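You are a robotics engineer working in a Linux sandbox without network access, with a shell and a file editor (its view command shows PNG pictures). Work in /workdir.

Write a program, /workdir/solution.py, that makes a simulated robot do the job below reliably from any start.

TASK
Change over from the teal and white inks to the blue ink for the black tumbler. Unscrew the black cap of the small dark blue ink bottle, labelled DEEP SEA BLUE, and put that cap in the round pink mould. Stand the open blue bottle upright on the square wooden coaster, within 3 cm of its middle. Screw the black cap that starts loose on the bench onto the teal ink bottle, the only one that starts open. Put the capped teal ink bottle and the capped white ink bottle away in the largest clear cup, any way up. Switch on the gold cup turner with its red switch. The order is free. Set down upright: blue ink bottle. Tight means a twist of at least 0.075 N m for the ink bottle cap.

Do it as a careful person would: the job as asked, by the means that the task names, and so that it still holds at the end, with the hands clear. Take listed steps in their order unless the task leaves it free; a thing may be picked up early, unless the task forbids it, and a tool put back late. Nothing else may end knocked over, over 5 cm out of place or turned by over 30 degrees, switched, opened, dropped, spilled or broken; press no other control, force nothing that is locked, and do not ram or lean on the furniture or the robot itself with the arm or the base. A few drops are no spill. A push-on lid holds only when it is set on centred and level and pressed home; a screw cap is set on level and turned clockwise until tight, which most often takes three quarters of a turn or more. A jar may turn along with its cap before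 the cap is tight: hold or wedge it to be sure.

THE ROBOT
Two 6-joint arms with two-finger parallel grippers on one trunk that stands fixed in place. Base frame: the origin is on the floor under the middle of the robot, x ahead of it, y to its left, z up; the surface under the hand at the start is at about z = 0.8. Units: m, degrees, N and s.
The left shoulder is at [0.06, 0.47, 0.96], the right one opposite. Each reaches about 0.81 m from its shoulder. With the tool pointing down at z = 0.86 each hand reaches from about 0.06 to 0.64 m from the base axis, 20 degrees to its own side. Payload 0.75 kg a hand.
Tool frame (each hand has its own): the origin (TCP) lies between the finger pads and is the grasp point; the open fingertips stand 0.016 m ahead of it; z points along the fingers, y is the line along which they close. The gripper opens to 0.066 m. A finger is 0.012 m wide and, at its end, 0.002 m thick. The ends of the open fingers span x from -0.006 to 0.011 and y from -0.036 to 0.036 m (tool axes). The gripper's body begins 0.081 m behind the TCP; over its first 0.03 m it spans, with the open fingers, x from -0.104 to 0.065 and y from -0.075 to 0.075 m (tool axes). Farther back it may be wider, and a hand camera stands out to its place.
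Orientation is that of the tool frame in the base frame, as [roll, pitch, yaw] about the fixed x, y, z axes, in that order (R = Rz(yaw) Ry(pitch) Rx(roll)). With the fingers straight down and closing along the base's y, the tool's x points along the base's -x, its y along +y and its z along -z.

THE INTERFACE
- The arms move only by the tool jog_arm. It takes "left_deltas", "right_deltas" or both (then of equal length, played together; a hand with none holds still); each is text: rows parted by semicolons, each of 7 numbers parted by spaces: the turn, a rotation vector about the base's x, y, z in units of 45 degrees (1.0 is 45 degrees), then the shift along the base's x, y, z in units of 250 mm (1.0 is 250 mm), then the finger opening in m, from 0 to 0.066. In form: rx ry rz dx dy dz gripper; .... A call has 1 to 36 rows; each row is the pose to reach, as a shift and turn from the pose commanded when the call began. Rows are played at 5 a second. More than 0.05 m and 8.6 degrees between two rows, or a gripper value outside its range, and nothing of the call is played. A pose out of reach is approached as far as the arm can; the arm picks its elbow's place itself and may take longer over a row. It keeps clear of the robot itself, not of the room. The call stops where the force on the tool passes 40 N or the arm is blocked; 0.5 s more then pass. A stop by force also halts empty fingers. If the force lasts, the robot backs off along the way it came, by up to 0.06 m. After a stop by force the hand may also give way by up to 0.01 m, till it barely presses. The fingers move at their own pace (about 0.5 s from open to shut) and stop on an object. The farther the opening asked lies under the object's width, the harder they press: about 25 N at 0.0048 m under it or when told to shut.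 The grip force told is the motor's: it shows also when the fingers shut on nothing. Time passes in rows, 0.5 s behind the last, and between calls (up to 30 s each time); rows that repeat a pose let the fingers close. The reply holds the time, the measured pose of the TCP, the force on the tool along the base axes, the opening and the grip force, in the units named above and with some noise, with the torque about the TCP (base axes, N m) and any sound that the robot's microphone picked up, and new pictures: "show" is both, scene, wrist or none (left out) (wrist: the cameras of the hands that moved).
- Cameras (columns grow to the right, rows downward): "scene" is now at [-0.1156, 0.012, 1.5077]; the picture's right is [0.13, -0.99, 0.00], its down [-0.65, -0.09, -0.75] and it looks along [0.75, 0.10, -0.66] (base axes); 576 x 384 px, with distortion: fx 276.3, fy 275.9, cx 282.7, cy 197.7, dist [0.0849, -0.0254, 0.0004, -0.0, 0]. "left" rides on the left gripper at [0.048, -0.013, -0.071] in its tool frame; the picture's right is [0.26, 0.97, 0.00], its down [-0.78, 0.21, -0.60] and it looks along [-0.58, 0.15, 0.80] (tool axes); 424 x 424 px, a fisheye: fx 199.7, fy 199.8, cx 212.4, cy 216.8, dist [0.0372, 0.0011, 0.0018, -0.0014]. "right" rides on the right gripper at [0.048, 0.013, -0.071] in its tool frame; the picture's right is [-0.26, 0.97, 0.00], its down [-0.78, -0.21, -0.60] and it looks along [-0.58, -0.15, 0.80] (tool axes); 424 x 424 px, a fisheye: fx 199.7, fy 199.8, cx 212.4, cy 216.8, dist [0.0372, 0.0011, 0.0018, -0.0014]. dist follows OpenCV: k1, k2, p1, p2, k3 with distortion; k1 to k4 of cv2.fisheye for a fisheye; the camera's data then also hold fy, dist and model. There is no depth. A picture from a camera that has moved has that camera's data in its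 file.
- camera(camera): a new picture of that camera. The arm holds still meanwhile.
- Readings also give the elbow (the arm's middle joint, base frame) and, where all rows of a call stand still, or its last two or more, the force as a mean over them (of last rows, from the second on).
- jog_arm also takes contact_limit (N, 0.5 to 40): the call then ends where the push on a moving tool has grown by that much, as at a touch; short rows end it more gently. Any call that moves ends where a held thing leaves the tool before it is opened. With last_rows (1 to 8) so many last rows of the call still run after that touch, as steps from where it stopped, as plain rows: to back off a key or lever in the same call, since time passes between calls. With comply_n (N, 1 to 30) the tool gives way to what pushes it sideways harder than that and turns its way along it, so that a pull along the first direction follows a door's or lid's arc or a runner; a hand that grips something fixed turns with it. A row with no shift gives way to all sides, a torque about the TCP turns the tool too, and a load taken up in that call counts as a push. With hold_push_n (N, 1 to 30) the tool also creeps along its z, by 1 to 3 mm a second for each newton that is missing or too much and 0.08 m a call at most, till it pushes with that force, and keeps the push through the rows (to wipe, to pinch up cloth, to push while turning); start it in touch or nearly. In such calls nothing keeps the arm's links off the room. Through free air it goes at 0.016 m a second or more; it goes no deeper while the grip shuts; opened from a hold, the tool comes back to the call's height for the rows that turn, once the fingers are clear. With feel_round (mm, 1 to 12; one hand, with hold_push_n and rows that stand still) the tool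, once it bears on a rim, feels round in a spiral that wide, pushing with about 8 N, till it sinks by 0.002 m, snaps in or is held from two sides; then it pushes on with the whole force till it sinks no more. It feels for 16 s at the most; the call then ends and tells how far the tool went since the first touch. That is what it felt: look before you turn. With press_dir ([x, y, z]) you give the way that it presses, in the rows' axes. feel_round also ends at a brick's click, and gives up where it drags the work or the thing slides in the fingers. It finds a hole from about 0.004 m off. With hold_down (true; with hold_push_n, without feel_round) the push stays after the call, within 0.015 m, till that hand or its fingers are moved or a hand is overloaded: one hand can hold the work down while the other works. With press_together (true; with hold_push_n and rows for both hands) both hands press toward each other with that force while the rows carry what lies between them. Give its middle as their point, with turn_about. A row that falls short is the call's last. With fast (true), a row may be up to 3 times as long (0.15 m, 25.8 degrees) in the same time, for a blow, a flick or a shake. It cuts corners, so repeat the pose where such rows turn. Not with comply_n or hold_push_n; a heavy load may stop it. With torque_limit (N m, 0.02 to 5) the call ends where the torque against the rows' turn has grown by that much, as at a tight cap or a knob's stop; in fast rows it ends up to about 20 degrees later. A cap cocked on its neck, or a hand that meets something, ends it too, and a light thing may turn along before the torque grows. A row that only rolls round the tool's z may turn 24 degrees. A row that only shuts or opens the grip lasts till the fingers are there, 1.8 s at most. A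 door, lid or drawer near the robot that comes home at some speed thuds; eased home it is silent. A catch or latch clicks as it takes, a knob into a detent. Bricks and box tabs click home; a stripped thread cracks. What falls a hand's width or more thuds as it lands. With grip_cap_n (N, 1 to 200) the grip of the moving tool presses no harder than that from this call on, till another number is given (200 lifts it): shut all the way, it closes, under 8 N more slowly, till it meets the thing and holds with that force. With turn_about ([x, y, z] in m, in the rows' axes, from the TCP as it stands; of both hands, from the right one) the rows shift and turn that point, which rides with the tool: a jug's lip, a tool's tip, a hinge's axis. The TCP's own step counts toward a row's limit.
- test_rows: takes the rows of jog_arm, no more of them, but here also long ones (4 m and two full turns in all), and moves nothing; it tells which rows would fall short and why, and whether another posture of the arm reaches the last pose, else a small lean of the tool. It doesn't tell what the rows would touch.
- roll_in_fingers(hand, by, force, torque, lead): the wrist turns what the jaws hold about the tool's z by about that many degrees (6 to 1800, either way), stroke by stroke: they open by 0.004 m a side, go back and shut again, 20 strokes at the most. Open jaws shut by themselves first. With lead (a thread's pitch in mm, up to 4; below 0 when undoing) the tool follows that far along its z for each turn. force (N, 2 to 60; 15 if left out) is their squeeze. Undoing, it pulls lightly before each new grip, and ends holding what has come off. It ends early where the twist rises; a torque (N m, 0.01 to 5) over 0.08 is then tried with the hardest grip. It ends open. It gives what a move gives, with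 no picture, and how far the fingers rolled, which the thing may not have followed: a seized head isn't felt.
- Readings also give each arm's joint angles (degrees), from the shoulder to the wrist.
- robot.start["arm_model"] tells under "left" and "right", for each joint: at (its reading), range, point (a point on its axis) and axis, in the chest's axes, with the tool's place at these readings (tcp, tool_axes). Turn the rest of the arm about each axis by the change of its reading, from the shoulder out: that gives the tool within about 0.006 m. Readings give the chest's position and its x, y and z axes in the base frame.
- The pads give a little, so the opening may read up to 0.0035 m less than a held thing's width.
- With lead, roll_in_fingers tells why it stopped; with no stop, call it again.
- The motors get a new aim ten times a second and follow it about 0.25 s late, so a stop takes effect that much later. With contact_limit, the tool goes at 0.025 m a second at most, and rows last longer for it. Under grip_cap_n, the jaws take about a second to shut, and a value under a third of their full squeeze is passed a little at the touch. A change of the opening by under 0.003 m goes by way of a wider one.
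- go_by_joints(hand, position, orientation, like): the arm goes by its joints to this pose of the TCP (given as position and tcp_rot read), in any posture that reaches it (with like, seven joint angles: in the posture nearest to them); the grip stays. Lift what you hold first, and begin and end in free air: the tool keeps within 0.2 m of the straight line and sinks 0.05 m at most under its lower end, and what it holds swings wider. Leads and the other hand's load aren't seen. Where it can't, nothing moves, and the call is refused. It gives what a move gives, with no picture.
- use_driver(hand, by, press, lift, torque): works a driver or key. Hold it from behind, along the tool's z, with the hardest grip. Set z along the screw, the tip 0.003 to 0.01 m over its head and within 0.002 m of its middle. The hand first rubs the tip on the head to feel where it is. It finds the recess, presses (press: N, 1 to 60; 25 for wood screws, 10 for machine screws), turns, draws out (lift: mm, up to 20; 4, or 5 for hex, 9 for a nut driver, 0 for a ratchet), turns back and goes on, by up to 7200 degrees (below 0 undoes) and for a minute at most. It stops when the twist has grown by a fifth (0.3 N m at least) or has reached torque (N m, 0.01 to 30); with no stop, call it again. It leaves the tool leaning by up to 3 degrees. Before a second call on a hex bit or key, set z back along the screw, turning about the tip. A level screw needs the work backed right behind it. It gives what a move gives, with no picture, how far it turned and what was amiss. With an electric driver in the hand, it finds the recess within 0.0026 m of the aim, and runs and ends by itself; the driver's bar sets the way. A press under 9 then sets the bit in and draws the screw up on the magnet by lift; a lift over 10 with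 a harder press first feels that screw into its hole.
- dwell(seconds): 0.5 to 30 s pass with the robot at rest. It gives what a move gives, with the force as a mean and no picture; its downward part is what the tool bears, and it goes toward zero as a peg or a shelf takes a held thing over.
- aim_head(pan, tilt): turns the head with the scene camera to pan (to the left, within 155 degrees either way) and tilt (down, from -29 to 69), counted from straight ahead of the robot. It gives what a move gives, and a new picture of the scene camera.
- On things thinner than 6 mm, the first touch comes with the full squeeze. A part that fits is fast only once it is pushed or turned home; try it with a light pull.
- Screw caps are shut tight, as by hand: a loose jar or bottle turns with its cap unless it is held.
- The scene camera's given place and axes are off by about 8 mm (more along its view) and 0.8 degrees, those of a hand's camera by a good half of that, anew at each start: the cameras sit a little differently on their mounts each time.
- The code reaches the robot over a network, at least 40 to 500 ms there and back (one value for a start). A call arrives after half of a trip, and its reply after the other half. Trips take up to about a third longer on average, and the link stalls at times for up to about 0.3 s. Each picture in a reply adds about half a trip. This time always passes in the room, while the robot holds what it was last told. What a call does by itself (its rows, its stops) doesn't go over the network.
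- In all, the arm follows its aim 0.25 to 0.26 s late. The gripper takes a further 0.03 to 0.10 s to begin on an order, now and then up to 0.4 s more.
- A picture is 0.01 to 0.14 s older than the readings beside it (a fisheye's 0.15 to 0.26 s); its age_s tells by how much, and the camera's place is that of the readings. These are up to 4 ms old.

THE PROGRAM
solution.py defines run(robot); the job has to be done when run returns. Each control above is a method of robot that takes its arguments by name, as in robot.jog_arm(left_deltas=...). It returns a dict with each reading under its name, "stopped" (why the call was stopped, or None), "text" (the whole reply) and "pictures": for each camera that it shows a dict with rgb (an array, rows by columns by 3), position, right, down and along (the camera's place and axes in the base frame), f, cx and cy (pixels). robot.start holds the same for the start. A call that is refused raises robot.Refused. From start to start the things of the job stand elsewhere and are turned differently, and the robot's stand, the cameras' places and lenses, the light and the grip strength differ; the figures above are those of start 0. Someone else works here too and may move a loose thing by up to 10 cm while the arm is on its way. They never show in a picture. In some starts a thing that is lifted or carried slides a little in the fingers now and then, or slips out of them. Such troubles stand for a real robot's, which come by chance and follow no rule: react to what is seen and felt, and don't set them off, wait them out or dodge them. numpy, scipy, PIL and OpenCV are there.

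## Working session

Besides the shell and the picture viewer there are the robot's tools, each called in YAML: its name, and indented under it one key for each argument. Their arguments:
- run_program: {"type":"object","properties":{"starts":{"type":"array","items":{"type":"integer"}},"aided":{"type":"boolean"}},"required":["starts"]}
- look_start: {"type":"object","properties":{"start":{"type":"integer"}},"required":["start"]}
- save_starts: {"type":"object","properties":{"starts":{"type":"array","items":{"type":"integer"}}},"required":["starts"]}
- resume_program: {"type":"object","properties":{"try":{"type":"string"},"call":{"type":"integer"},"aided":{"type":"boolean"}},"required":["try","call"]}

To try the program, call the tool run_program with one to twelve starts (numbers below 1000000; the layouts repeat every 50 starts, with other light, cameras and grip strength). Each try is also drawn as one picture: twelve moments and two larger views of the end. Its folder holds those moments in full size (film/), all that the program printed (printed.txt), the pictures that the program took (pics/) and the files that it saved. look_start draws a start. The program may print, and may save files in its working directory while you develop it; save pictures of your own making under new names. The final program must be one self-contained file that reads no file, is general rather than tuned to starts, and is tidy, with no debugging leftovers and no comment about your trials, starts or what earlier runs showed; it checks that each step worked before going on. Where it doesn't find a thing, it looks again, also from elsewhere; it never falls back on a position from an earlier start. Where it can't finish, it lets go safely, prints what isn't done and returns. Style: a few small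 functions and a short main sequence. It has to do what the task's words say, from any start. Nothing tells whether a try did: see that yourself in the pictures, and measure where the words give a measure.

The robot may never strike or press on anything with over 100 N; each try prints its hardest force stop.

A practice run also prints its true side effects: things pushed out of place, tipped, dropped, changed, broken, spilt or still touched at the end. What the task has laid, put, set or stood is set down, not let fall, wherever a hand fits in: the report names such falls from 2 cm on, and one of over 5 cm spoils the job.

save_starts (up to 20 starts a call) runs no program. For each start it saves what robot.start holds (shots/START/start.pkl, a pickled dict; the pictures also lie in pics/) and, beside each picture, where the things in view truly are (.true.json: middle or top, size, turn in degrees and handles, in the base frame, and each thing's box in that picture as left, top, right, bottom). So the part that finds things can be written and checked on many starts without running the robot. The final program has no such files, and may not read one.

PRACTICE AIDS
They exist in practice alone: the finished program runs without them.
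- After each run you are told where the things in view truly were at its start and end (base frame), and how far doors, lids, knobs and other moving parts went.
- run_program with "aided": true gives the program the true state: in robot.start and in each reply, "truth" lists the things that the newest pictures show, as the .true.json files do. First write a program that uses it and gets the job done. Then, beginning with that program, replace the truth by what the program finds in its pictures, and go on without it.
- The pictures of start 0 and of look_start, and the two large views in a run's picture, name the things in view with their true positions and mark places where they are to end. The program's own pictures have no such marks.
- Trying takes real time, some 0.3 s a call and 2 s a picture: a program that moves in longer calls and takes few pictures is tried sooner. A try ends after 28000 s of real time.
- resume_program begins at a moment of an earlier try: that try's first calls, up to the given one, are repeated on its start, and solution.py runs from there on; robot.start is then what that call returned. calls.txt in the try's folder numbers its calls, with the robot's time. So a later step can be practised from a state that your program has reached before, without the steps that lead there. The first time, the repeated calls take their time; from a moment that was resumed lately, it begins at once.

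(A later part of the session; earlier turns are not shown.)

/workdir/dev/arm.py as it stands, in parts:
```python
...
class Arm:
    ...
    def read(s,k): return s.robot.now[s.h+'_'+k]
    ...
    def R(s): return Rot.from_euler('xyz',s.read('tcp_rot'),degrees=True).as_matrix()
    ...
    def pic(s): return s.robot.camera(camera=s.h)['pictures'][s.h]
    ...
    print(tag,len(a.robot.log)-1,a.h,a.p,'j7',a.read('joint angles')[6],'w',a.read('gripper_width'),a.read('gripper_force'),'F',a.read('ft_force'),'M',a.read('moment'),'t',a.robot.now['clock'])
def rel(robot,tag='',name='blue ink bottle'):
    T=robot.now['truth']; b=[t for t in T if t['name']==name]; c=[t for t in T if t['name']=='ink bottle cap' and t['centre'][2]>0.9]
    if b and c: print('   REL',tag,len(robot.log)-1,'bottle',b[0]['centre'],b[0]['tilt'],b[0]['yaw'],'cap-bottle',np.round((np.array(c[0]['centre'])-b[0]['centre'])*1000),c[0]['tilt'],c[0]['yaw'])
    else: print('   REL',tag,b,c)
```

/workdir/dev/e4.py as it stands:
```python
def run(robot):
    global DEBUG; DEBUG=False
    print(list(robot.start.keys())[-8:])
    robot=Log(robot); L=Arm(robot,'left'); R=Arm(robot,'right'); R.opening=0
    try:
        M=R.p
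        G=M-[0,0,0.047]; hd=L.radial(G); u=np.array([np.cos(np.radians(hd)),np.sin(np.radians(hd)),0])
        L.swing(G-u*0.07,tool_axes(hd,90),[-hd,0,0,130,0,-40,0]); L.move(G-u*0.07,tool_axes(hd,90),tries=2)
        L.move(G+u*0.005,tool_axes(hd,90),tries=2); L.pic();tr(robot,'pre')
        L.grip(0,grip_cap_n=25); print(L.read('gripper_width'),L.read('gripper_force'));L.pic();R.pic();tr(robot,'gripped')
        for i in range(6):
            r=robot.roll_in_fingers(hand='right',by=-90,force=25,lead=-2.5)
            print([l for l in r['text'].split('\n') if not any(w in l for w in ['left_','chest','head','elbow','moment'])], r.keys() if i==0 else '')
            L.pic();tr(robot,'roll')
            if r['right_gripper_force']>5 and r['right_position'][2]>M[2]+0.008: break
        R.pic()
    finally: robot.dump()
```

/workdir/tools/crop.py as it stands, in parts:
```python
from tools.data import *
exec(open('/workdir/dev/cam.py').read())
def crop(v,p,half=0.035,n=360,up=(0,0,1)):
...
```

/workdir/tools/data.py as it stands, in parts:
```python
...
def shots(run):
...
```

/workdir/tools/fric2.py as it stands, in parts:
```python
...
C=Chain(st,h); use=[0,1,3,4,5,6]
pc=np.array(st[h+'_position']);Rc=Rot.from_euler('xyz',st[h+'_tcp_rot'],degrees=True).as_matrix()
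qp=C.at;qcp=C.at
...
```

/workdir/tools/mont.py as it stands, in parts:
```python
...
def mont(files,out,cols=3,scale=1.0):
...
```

View /workdir/view/a.png

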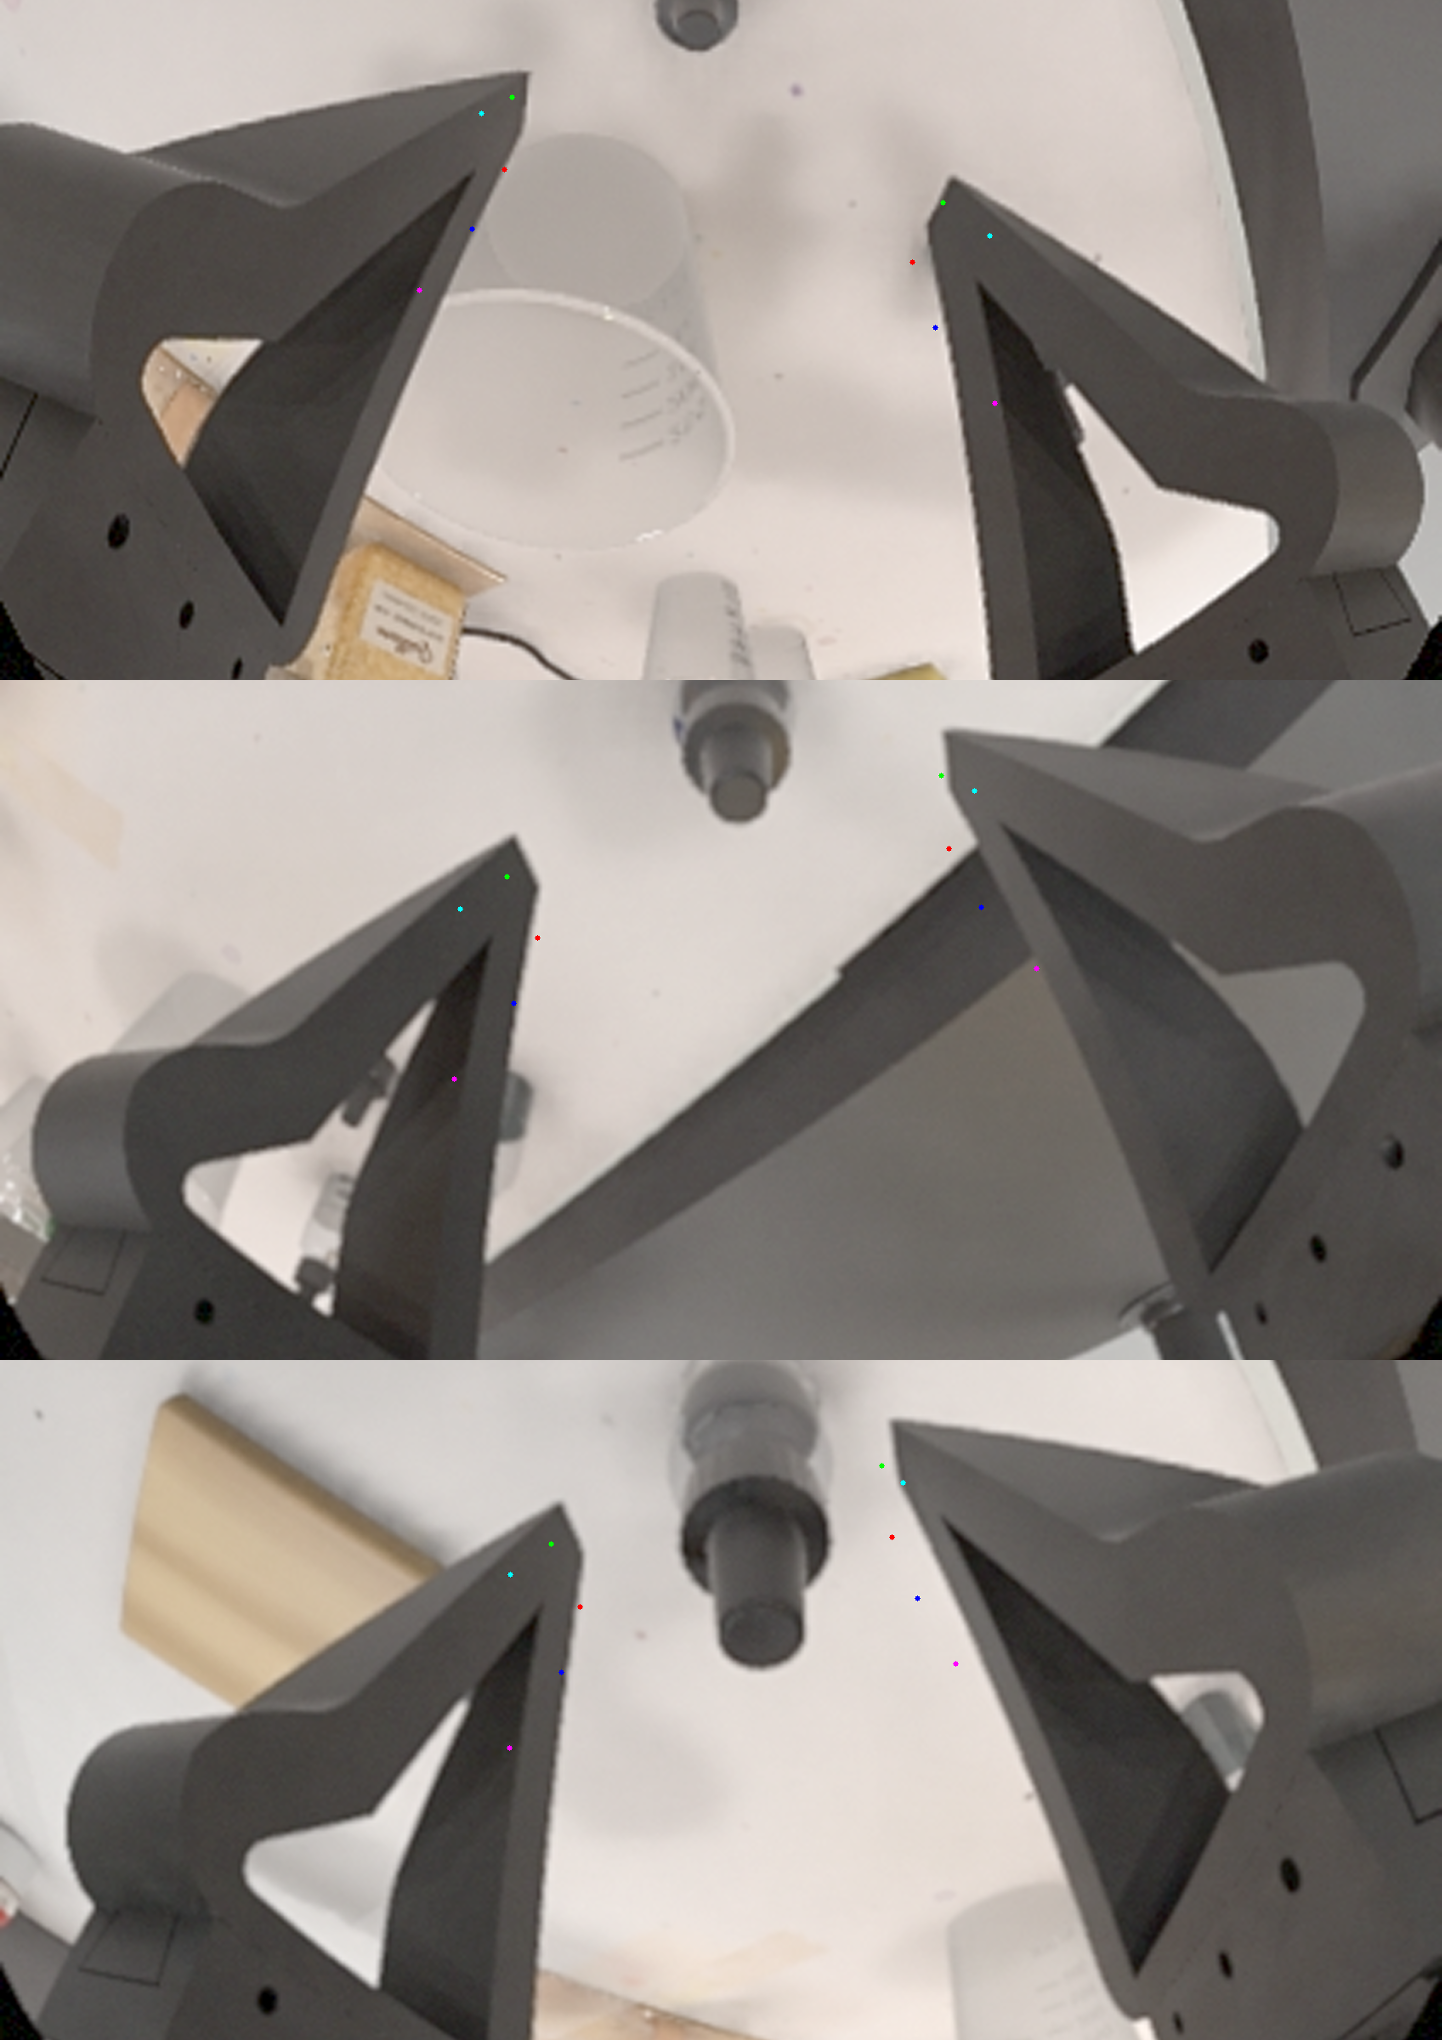

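```bash
cd /workdir && cat > dev/cam.py <<'E'
class View:
    """A picture with its camera: maps points of the base frame to pixels and back."""
    def __init__(s,pic,shift=0.0):
        s.rgb=pic['rgb']; s.pos=np.array(pic['position'],float)+shift
        s.grey=s.rgb.astype(np.float32).mean(2)
        s.axes=Rot.from_matrix(np.array([pic['right'],pic['down'],pic['along']]).T).as_matrix()
        s.K=np.array([[pic['f'],0,pic['cx']],[0,pic.get('fy',pic['f']),pic['cy']],[0,0,1.]])
        s.dist=np.array(pic['dist'],float); s.fish=len(s.dist)==4
    def project(s,P):
        c=(np.asarray(P,float)-s.pos)@s.axes; r=np.hypot(c[...,0],c[...,1])+1e-12
        if s.fish:
            t=np.arctan2(r,c[...,2]); d=t*np.polyval([*s.dist[::-1],1],t*t)
            xy=c[...,:2]*(d/r)[...,None]
        else:
            t=np.minimum(r/np.maximum(c[...,2],1e-6),1.6); k1,k2,p1,p2,k3=s.dist
            xy=c[...,:2]*(t/r)[...,None]; x,y=xy[...,0],xy[...,1]
            xy=xy*np.polyval([k3,k2,k1,1],t*t)[...,None]+np.stack([2*p1*x*y+p2*(t*t+2*x*x),p1*(t*t+2*y*y)+2*p2*x*y],-1)
        return xy*np.diag(s.K)[:2]+s.K[:2,2]
    def rays(s,uv):
        f=cv2.fisheye.undistortPoints if s.fish else cv2.undistortPoints
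        xy=f(np.asarray(uv,float).reshape(-1,1,2),s.K,s.dist)[:,0]
        d=np.c_[xy,np.ones(len(xy))]@s.axes.T
        return d/np.linalg.norm(d,axis=1)[:,None]
    def at(s,P,image=None):
        return sample(s.rgb if image is None else image,s.project(P))

def sample(image,uv):
    uv=uv.astype(np.float32)
    return cv2.remap(image,uv[...,0],uv[...,1],cv2.INTER_CUBIC)

def turned(*rings):
    a=np.linspace(0,2*np.pi,32,endpoint=False)
    return np.vstack([np.c_[r*np.cos(a),r*np.sin(a),np.full(32,z)] for z,r in rings])

def outline(view,parts,p,R,spacing=1.5):
    """Points along the silhouette of convex parts (in their own frame), with outward normals in the picture."""
    flat=[view.project(p+V@R.T).astype(np.float32) for V,_ in parts]
    hulls=[cv2.convexHull(uv,returnPoints=False)[:,0] for uv in flat]
    points,normals,tags=[],[],[]
    for i,(V,(low,high)) in enumerate(parts):
        ring=np.r_[hulls[i],hulls[i][0]]; edge=np.diff(flat[i][ring],axis=0); length=np.hypot(*edge.T)+1e-9
        at=np.interp(np.arange(0,length.sum(),spacing),np.r_[0,length.cumsum()],np.arange(len(ring)))
        k=np.minimum(at.astype(int),len(ring)-2); t=(at-k)[:,None]; P=V[ring[k]]*(1-t)+V[ring[k+1]]*t
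        keep=(P[:,2]>=low)&(P[:,2]<=high); uv=view.project(p+P@R.T)
        for j in range(len(parts)):
            if j!=i: keep&=[cv2.pointPolygonTest(flat[j][hulls[j]],(float(u),float(v)),True)<-0.5 for u,v in uv]
        points.append(P[keep]); normals.append((edge[k][:,::-1]*[1,-1]/length[k,None])[keep])
        tags.append(np.c_[np.full(len(k),i),ring[k],ring[k+1],t][keep])
    outline.tags=np.vstack(tags)
    return np.vstack(points),np.vstack(normals)

def edges(view,uv,normals,reach):
    """How far along each normal the picture goes from dark to bright (px), and how sharply (0 to 1)."""
    t=np.arange(-reach-1.5,reach+1.6,0.5)
    g=sample(view.grey,uv[:,None]+normals[:,None]*t[:,None])
    rise=(g[:,4:]-g[:,:-4])/(g.max(1,keepdims=True)+30); t=t[2:-2]
    k=1+np.argmax((rise*np.exp(-0.5*(t/reach)**2))[:,1:-1],axis=1); i=np.arange(len(k))
    a,b,c=rise[i,k-1],rise[i,k],rise[i,k+1]
    return t[k]+0.25*np.clip((c-a)/np.maximum(2*b-a-c,1e-6),-2,2),np.clip(b/0.25,0,1)

def fit(views,parts,p,R=np.eye(3),shift=0.02,tilt=4.0,reaches=(8,6,4,3,2,2,2)):
    """Moves a dark shape onto its silhouette in the views. Gives its place, axes and the share of outline found."""
    stiff=0.7/np.r_[np.broadcast_to(shift,3),np.radians(np.broadcast_to(tilt,2))]; x=np.zeros(5)
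    pose=lambda x:(p+x[:3],R@Rot.from_rotvec([*x[3:],0]).as_matrix())
    for reach in reaches:
        J,gap,weight=[],[],[]
        for view in views:
            P,n=outline(view,parts,*pose(x))
            if len(P)<8: return p,R,0.0
            uv=[view.project(q+P@Q.T) for q,Q in map(pose,x+1e-5*np.eye(6,5,-1))]
            d,w=edges(view,uv[0],n,reach)
            J.append(np.array([((u-uv[0])*n).sum(1)/1e-5 for u in uv[1:]]).T); gap.append(d); weight.append(w)
        J,gap,weight=np.vstack(J),np.hstack(gap),np.hstack(weight); step=np.zeros(5)
        for scale in np.array([1,0.6,0.4,0.25])*reach:
            w=weight**2/(1+((gap-J@step)/scale)**2)**2
            step=np.linalg.solve((J.T*w)@J+np.diag(stiff**2),(J.T*w)@gap-stiff**2*x)
        x+=step
    fit.res=gap-J@step; fit.w=weight
    return (*pose(x),float(np.mean(weight*(np.abs(gap-J@step)<1))))

def fingers(opening,F=None):
    xa,xb,zt,y0,t,xa2,xb2,xa3,xb3,T=FINGER if F is None else F
    V=np.array([[xa,0,zt],[xb,0,zt],[xa,t,zt],[xb,t,zt],[xa2,0,-.02],[xb2,0,-.02],[xa3,T,-.02],[xb3,T,-.02]])+[0,opening/2+y0,0]
    return [(V*[1,side,1],(-0.008,1)) for side in (1,-1)]
FINGER=[.008,0.0,.016,0,.001,.022,-.008,.026,-.008,.014]
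E
cat > tools/vis.py <<'E'
from tools.data import *
exec(open('/workdir/dev/cam.py').read())
np.set_printoptions(precision=4,suppress=True,linewidth=200)
def crop(v,p,half=0.035,n=360,up=(0,0,1)):
    d=p-v.pos; d/=np.linalg.norm(d); r=np.cross(d,up); r/=np.linalg.norm(r); dn=np.cross(d,r)
    g=np.linspace(-half,half,n)
    return v.at(p+g[None,:,None]*r+g[:,None,None]*dn)[:,:,::-1].copy()
def tool(now,h): return np.array(now[h+'_position']),Rot.from_euler('xyz',now[h+'_tcp_rot'],degrees=True).as_matrix()
def draw(v,parts,p,R,half=45,k=4,centre=None,gamma=0.7):
    P,n=outline(v,parts,p,R); uv=v.project(p+P@R.T); d,w=edges(v,uv,n,2)
    c=np.round((uv.min(0)+uv.max(0))/2 if centre is None else centre).astype(int)
    hx,hy=np.broadcast_to(half,2)
    im=cv2.copyMakeBorder((255*(v.rgb[:,:,::-1]/255.)**gamma).astype(np.uint8),400,400,400,400,0)[c[1]+400-hy:c[1]+400+hy,c[0]+400-hx:c[0]+400+hx]
    im=cv2.resize(im,None,fx=k,fy=k,interpolation=cv2.INTER_CUBIC)
    for u,a,b in zip(uv,d,w):
        q=((u-c+[hx,hy]+.5)*k-.5); cv2.circle(im,tuple(int(round(x)) for x in q),1,(0,255,0) if abs(a)<1 and b>.4 else (0,0,255),-1)
    return im
E
python - <<'E'
from tools.vis import *
ims=[]
for run in ['012_start1','012_start5','012_start12','012_start26']:
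    S=shots(run)
    for tag in ['blue_0','blue_lo','mould','cap_0','white_0']:
        s=S[tag]; v=View(s['pic']); p,R=tool(s['now'],s['cam']); parts=fingers(s['now'][s['cam']+'_gripper_width'])
        q,Q,sc=fit([v],parts,p,R,shift=0.01,tilt=0.01,reaches=(20,14,10,6,4,3,2,2))
        print(run,tag,(q-p)@R*1000,round(sc,2))
        if tag in('blue_0','cap_0'): ims.append(draw(v,parts,q,Q,(130,50),3))
mont(ims,'view/a.png',2,1)
E
```

```text
012_start1 blue_0 [-6.4986 -2.7499  0.7439] 0.54
012_start1 blue_lo [-5.5871 -2.8732 -0.5743] 0.52
012_start1 mould [-6.3506 -2.6524  0.5128] 0.55
012_start1 cap_0 [ 0.4242 -5.8576 -2.9481] 0.57
012_start1 white_0 [ 0.336  -5.3605 -2.6423] 0.55
012_start5 blue_0 [-0.2122  0.1491  7.1946] 0.59
012_start5 blue_lo [-0.0308  0.0945  7.037 ] 0.55
012_start5 mould [-0.5068 -0.3233  7.8538] 0.59
012_start5 cap_0 [ 2.4201 -2.6998 -2.6732] 0.57
012_start5 white_0 [ 2.334  -2.3651 -2.4302] 0.53
012_start12 blue_0 [ 0.9421 -0.7845  4.696 ] 0.61
012_start12 blue_lo [ 1.1409 -0.6625  4.2365] 0.56
012_start12 mould [ 0.2751 -0.8633  4.8754] 0.62
012_start12 cap_0 [-1.7994 -3.8943 -0.9366] 0.58
012_start12 white_0 [-2.0153 -3.9102 -0.6615] 0.53
012_start26 blue_0 [0.8883 2.4365 4.604 ] 0.56
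012_start26 blue_lo [1.6244 2.8254 3.9106] 0.56
012_start26 mould [1.1894 3.1229 4.6875] 0.57
012_start26 cap_0 [-1.7112  0.8994  3.794 ] 0.55
012_start26 white_0 [-1.449   0.7355  4.0003] 0.53
```

View /workdir/view/a.png

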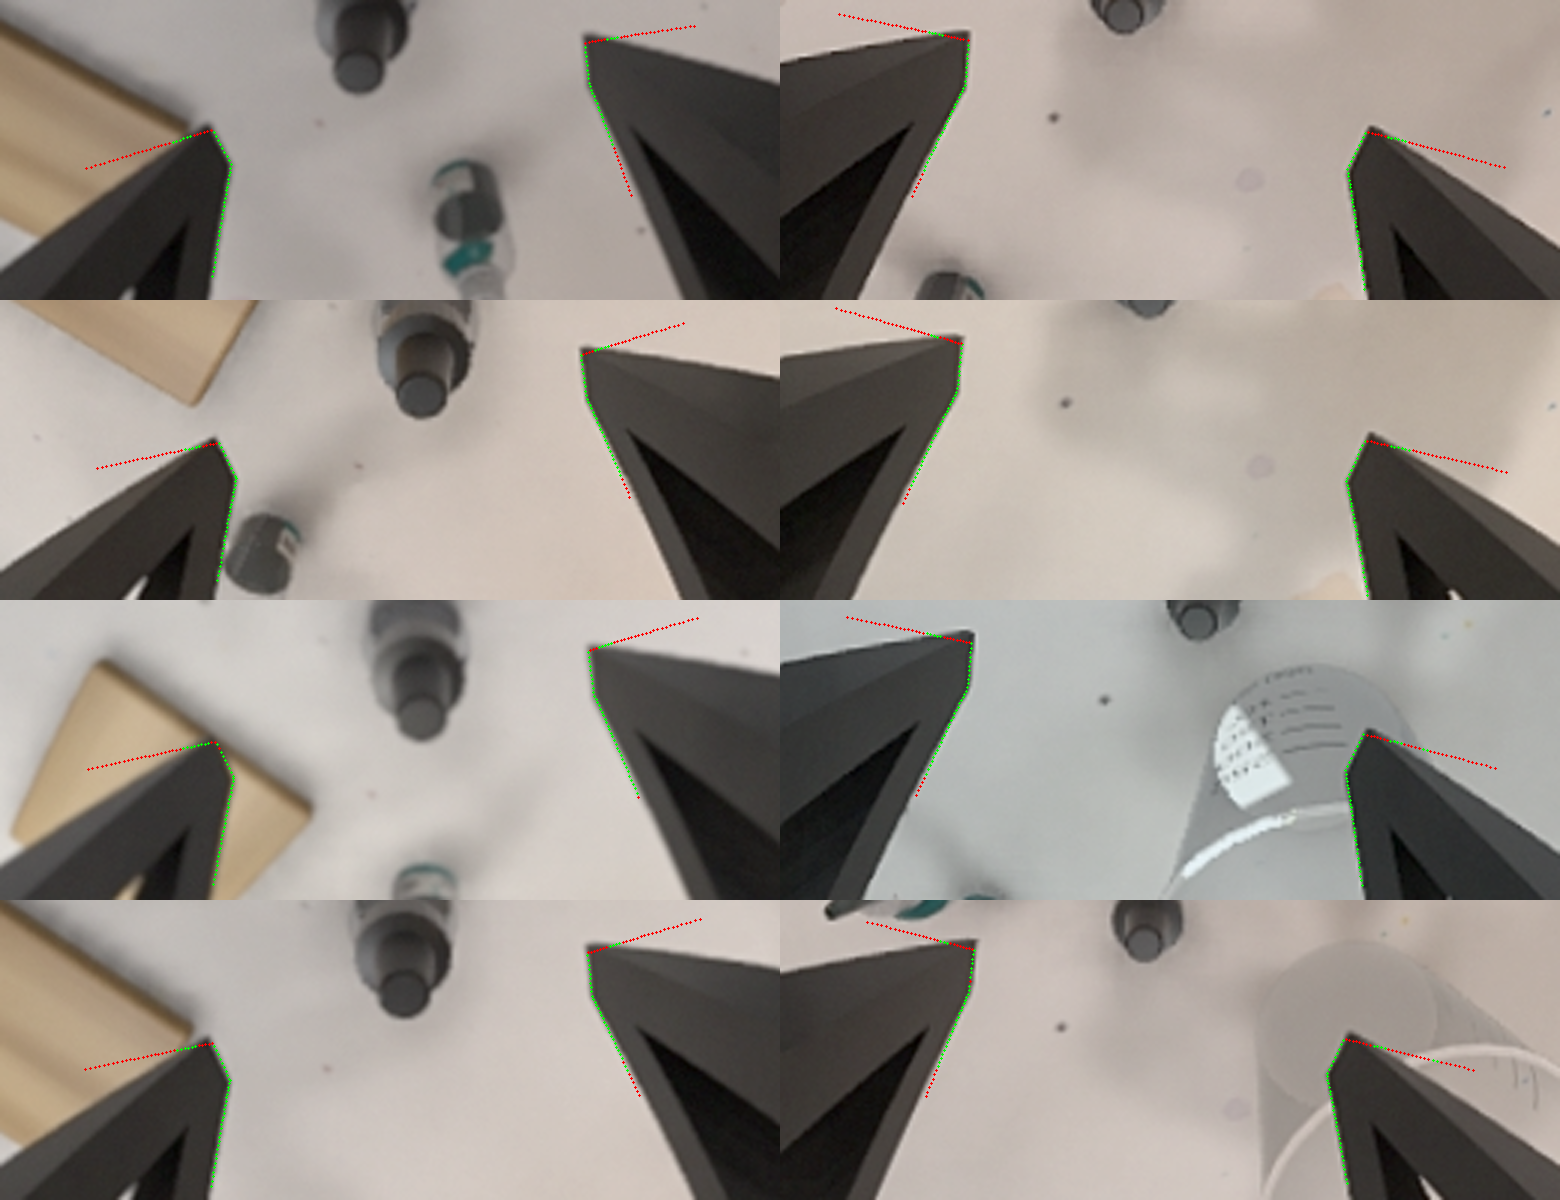

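```bash
cd /workdir && cat > tools/bundle.py <<'E'
from tools.vis import *
from scipy.optimize import least_squares
from scipy.sparse import lil_matrix
import sys
G=dict(xa=.008,xb=0.0,y0=0,t=.001,xa2=.012,xb2=-.007,xa3=.014,xb3=-.005,T=.014, cr0=.0105,ch0=.0135,cr1=.008,ch1=.016,cr2=.0063,cr3=.0055,ch3=.033,cr4=.005, nz0=.0695,nr0=.0025,nr1=.0015,ir=.0125,iz0=.002,iz1=.026)
names=list(G); g0=np.array(list(G.values()))
def shape(kind,g,w=0):
    d=dict(zip(names,g))
    if kind=='fingers': return fingers(w,[d['xa'],d['xb'],.016]+[d[k] for k in 'y0 t xa2 xb2 xa3 xb3 T'.split()])
    if kind in('cap','top'): return [(turned((0,d['cr0']),(d['ch0'],d['cr0']),(d['ch1'],d['cr1'])),(-1 if kind=='cap' else .002,1)),(turned((d['ch1'],d['cr2']),(d['ch3'],d['cr3']),(.034,d['cr4'])),(-1,1))]
    if kind=='teal': return [(turned((d['nz0'],d['nr0']),(.086,d['nr1'])),(-1,1)),(turned((d['iz0'],d['ir']),(d['iz1'],d['ir'])),(-1,d['iz1']-.001))]
def camview(s,c):
    v=s.setdefault('view',None) or View(s['pic']); s['view']=v
    if 'base' not in s: s['base']=(v.pos.copy(),v.axes.copy(),*tool(s['now'],s['cam']))
    pos,ax,p,R=s['base']; v.pos=pos+R@c[:3]; v.axes=Rot.from_rotvec(R@c[3:6]).as_matrix()@ax
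    return v,p,R
cams={};objs={};obs=[]
for run in sys.argv[1:]:
    S=shots(run)
    for tag,s in S.items():
        o,_,k=tag.partition('_')
        if o not in('blue','white','cap','teal') or k=='hi': continue
        ck=(run,s['cam']); w=s['now'][s['cam']+'_gripper_width']; w=.066 if w>.065 else w
        if ck not in cams:
            v,p,R=camview(s,np.zeros(6)); q,Q,sc=fit([v],shape('fingers',g0,w),p,R,shift=0.01,tilt=0.01,reaches=(20,14,10,6,4,3,2,2))
            cams[ck]=np.r_[(p-q)@R,0,0,0,0]
        kind={'blue':'top','white':'top'}.get(o,o); ok=(run,o)
        if ok not in objs:
            t=s['truth'][o if o=='cap' else o+' ink bottle']['centre']; p0=np.array([t[0],t[1],.856 if kind=='top' else .8])
            v,p,R=camview(s,cams[ck]); best=None
            for dx in np.arange(-.015,.016,.005):
              for dy in np.arange(-.015,.016,.005):
                r=fit([v],shape(kind,g0),p0+[dx,dy,0],shift=[.02,.02,.003],tilt=1,reaches=(6,4,2))
                if best is None or r[2]>best[2]: best=r
            vs=[camview(S[o+'_'+k],cams[ck])[0] for k in '0mp']
            q,Q,sc=fit(vs,shape(kind,g0),best[0],reaches=(10,8,6,4,3,2,2)); print(ok,np.round((q-p0)*1000,1),round(sc,2))
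            objs[ok]=np.r_[q,Rot.from_matrix(Q).as_rotvec()[:2]]
        obs.append((s,ck,ok,kind,0)); obs.append((s,ck,None,'fingers',w))
ci={k:len(g0)+7*i for i,k in enumerate(cams)}; oi={k:len(g0)+7*len(cams)+5*i for i,k in enumerate(objs)}
x=np.r_[g0,np.hstack(list(cams.values())),np.hstack(list(objs.values()))]
sig=np.r_[[.004]*len(g0),np.tile([.004]*3+[.007]*3+[.4],len(cams))]; x0=np.r_[g0,np.zeros(7*len(cams))]
def setup(x,o):
    s,ck,ok,kind,w=o; v,p,R=camview(s,x[ci[ck]:ci[ck]+7])
    if ok: y=x[oi[ok]:oi[ok]+5]; p,R=y[:3],Rot.from_rotvec([*y[3:],0]).as_matrix()
    return v,shape(kind,x[:len(g0)],w),p,R
for reach in (6,4,3,2,2,2):
    M=[]
    for o in obs:
        v,parts,p,R=setup(x,o); P,n=outline(v,parts,p,R); uv=v.project(p+P@R.T); d,w=edges(v,uv,n,reach)
        off=np.cumsum([0]+[len(V) for V,_ in parts]); T=outline.tags; b=off[T[:,0].astype(int)]
        M.append((b+T[:,1].astype(int),b+T[:,2].astype(int),T[:,3:],uv+n*d[:,None],n,w))
    def res1(x,o,m):
        v,parts,p,R=setup(x,o); V=np.vstack([V for V,_ in parts]); a,b,t,tg,n,w=m
        return w*(((v.project(p+(V[a]*(1-t)+V[b]*t)@R.T)-tg)*n).sum(1)+x[ci[o[1]]+6])
    for it in range(3):
        H=np.zeros((len(x),)*2); gr=np.zeros(len(x)); allr=[]
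        for o,m in zip(obs,M):
            idx=[*range(len(g0)),*range(ci[o[1]],ci[o[1]]+7)]+([*range(oi[o[2]],oi[o[2]]+5)] if o[2] else [])
            r=res1(x,o,m); J=np.array([(res1(x+1e-6*(np.arange(len(x))==i),o,m)-r)/1e-6 for i in idx]).T
            w=1/(1+(r/(.25*reach))**2)**2; H[np.ix_(idx,idx)]+=(J.T*w)@J; gr[idx]+=(J.T*w)@r; allr.append(r)
        k=np.arange(len(sig)); H[k,k]+=1/sig**2; gr[k]+=(x[k]-x0)/sig**2
        x=x-np.linalg.solve(H,gr)
    print(reach,np.median(np.abs(np.hstack(allr))))
sd=np.sqrt(np.diag(np.linalg.inv(H)))
print(', '.join(f'{n}={v*1000:.2f}({s*1000:.2f})' for n,v,s in zip(names,x,sd)))
for k,i in ci.items(): print(k,np.round(x[i:i+3]*1000,1),np.degrees(x[i+3:i+6]).round(2),round(x[i+6],2))
for k,i in oi.items():
    t=[o[0] for o in obs if o[2]==k][0]['truth'][k[1] if k[1]=='cap' else k[1]+' ink bottle']['centre']
    print(k,np.round((x[i:i+3]-[t[0],t[1],.856 if k[1] in('blue','white') else .8])*1000,1),np.degrees(x[i+3:i+5]).round(1))
ims=[draw(*setup(x,o),45,3) for o in obs if o[2]]
mont(ims[:48],'view/a.png',7,1)
mont([draw(*setup(x,o),(130,50),3) for o in obs if not o[2]][::5][:10],'view/b.png',2,1)
E
time python -m tools.bundle 012_start1 012_start5 012_start12 012_start26
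```

```text
('012_start1', 'blue') [ 4.7 -7.7  2.2] 0.64
('012_start1', 'teal') [ 3.3 -5.8  1.4] 0.53
('012_start1', 'cap') [ -6.2 -12.4  12.8] 0.91
('012_start1', 'white') [-4.6 -9.3  8.9] 0.94
('012_start5', 'blue') [-4.3  2.3  4.4] 0.73
('012_start5', 'teal') [-5.8  2.2  3.5] 0.61
('012_start5', 'cap') [-7.9  0.3  1.2] 0.75
('012_start5', 'white') [-5.5  0.   2.4] 0.71
('012_start12', 'blue') [2.2 5.  2.1] 0.94
('012_start12', 'teal') [5.8 4.3 1.6] 0.73
('012_start12', 'cap') [ 9.9  4.2 -0. ] 0.79
('012_start12', 'white') [6.9 2.9 2. ] 0.77
('012_start26', 'blue') [-0.5  1.4  3.5] 0.82
('012_start26', 'teal') [  6.1 -11.9   2.3] 0.48
('012_start26', 'cap') [ 6.1 -7.2 -0.3] 0.72
('012_start26', 'white') [ 4.9 -3.7  3. ] 0.56
6 0.4625373344802205
4 0.4222571048707958
3 0.38311505043551874
2 0.3342074564404256
2 0.3280735000542334
2 0.3158703418496254
xa=7.60(0.19), xb=-2.06(0.19), y0=0.47(0.15), t=1.38(0.23), xa2=12.00(4.00), xb2=-8.59(0.25), xa3=15.70(0.35), xb3=-5.00(4.00), T=14.13(0.82), cr0=10.66(0.11), ch0=13.11(0.51), cr1=8.00(4.00), ch1=15.99(3.99), cr2=6.15(0.49), cr3=5.06(0.11), ch3=33.57(0.53), cr4=4.85(0.30), nz0=69.13(0.58), nr0=2.83(0.12), nr1=1.57(0.14), ir=12.79(0.20), iz0=5.79(1.40), iz1=26.00(4.00)
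('012_start1', 'right') [ 4.9  2.  -1.2] [-0.44 -0.12 -0.17] -0.05
('012_start1', 'left') [-2.2  5.7  1.4] [-0.22  0.47  0.24] -0.3
('012_start5', 'right') [-0.3  0.2 -8.5] [ 0.   -0.24 -0.05] 0.15
('012_start5', 'left') [-4.1  1.8 -0.3] [ 0.1   0.08 -0.65] 0.22
('012_start12', 'right') [-1.4  0.2 -6.3] [-0.31 -0.06 -0.32] -0.1
('012_start12', 'left') [0.5 4.2 0.2] [-0.35  0.05  0.4 ] 0.15
('012_start26', 'right') [-1.9 -2.5 -6.1] [-0.17 -0.27  0.2 ] 0.0
('012_start26', 'left') [-0.2 -1.5 -5. ] [ 0.28 -0.01 -0.59] 0.11
('012_start1', 'blue') [ 4.5 -6.4 -0.1] [-1.8 -0.7]
('012_start1', 'teal') [ 3.4 -5.8 -1.1] [-0.8  0.3]
('012_start1', 'cap') [ -6.6 -12.2   9.9] [-4.   0.3]
('012_start1', 'white') [-4.7 -9.2  6.4] [-3.9 -0.1]
('012_start5', 'blue') [-4.9  2.6  2. ] [1.9 1.8]
('012_start5', 'teal') [-4.7  2.6  1.4] [1.  1.3]
('012_start5', 'cap') [-8.1 -0.2  1.2] [-1.6  3.8]
('012_start5', 'white') [-6.3 -0.6  1.4] [-2.4  3.6]
('012_start12', 'blue') [ 1.1  5.8 -0.6] [-0.1 -1.6]
('012_start12', 'teal') [ 5.5  5.  -0.7] [-0.2 -3.1]
('012_start12', 'cap') [10.2  4.5 -2.2] [ 3.2 -4. ]
('012_start12', 'white') [ 7.2  3.4 -1.4] [ 2.8 -2.9]
('012_start26', 'blue') [-0.8  1.7  1.9] [0.3 0.4]
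('012_start26', 'teal') [  5.2 -11.3   0.7] [-1.5 -2.6]
('012_start26', 'cap') [ 6.1 -7.8 -0.6] [ 0.5 -3.6]
('012_start26', 'white') [ 4.5 -4.9  0.6] [ 1. -3.]
real	0m24.880s
user	0m23.952s
sys	0m0.277s
```

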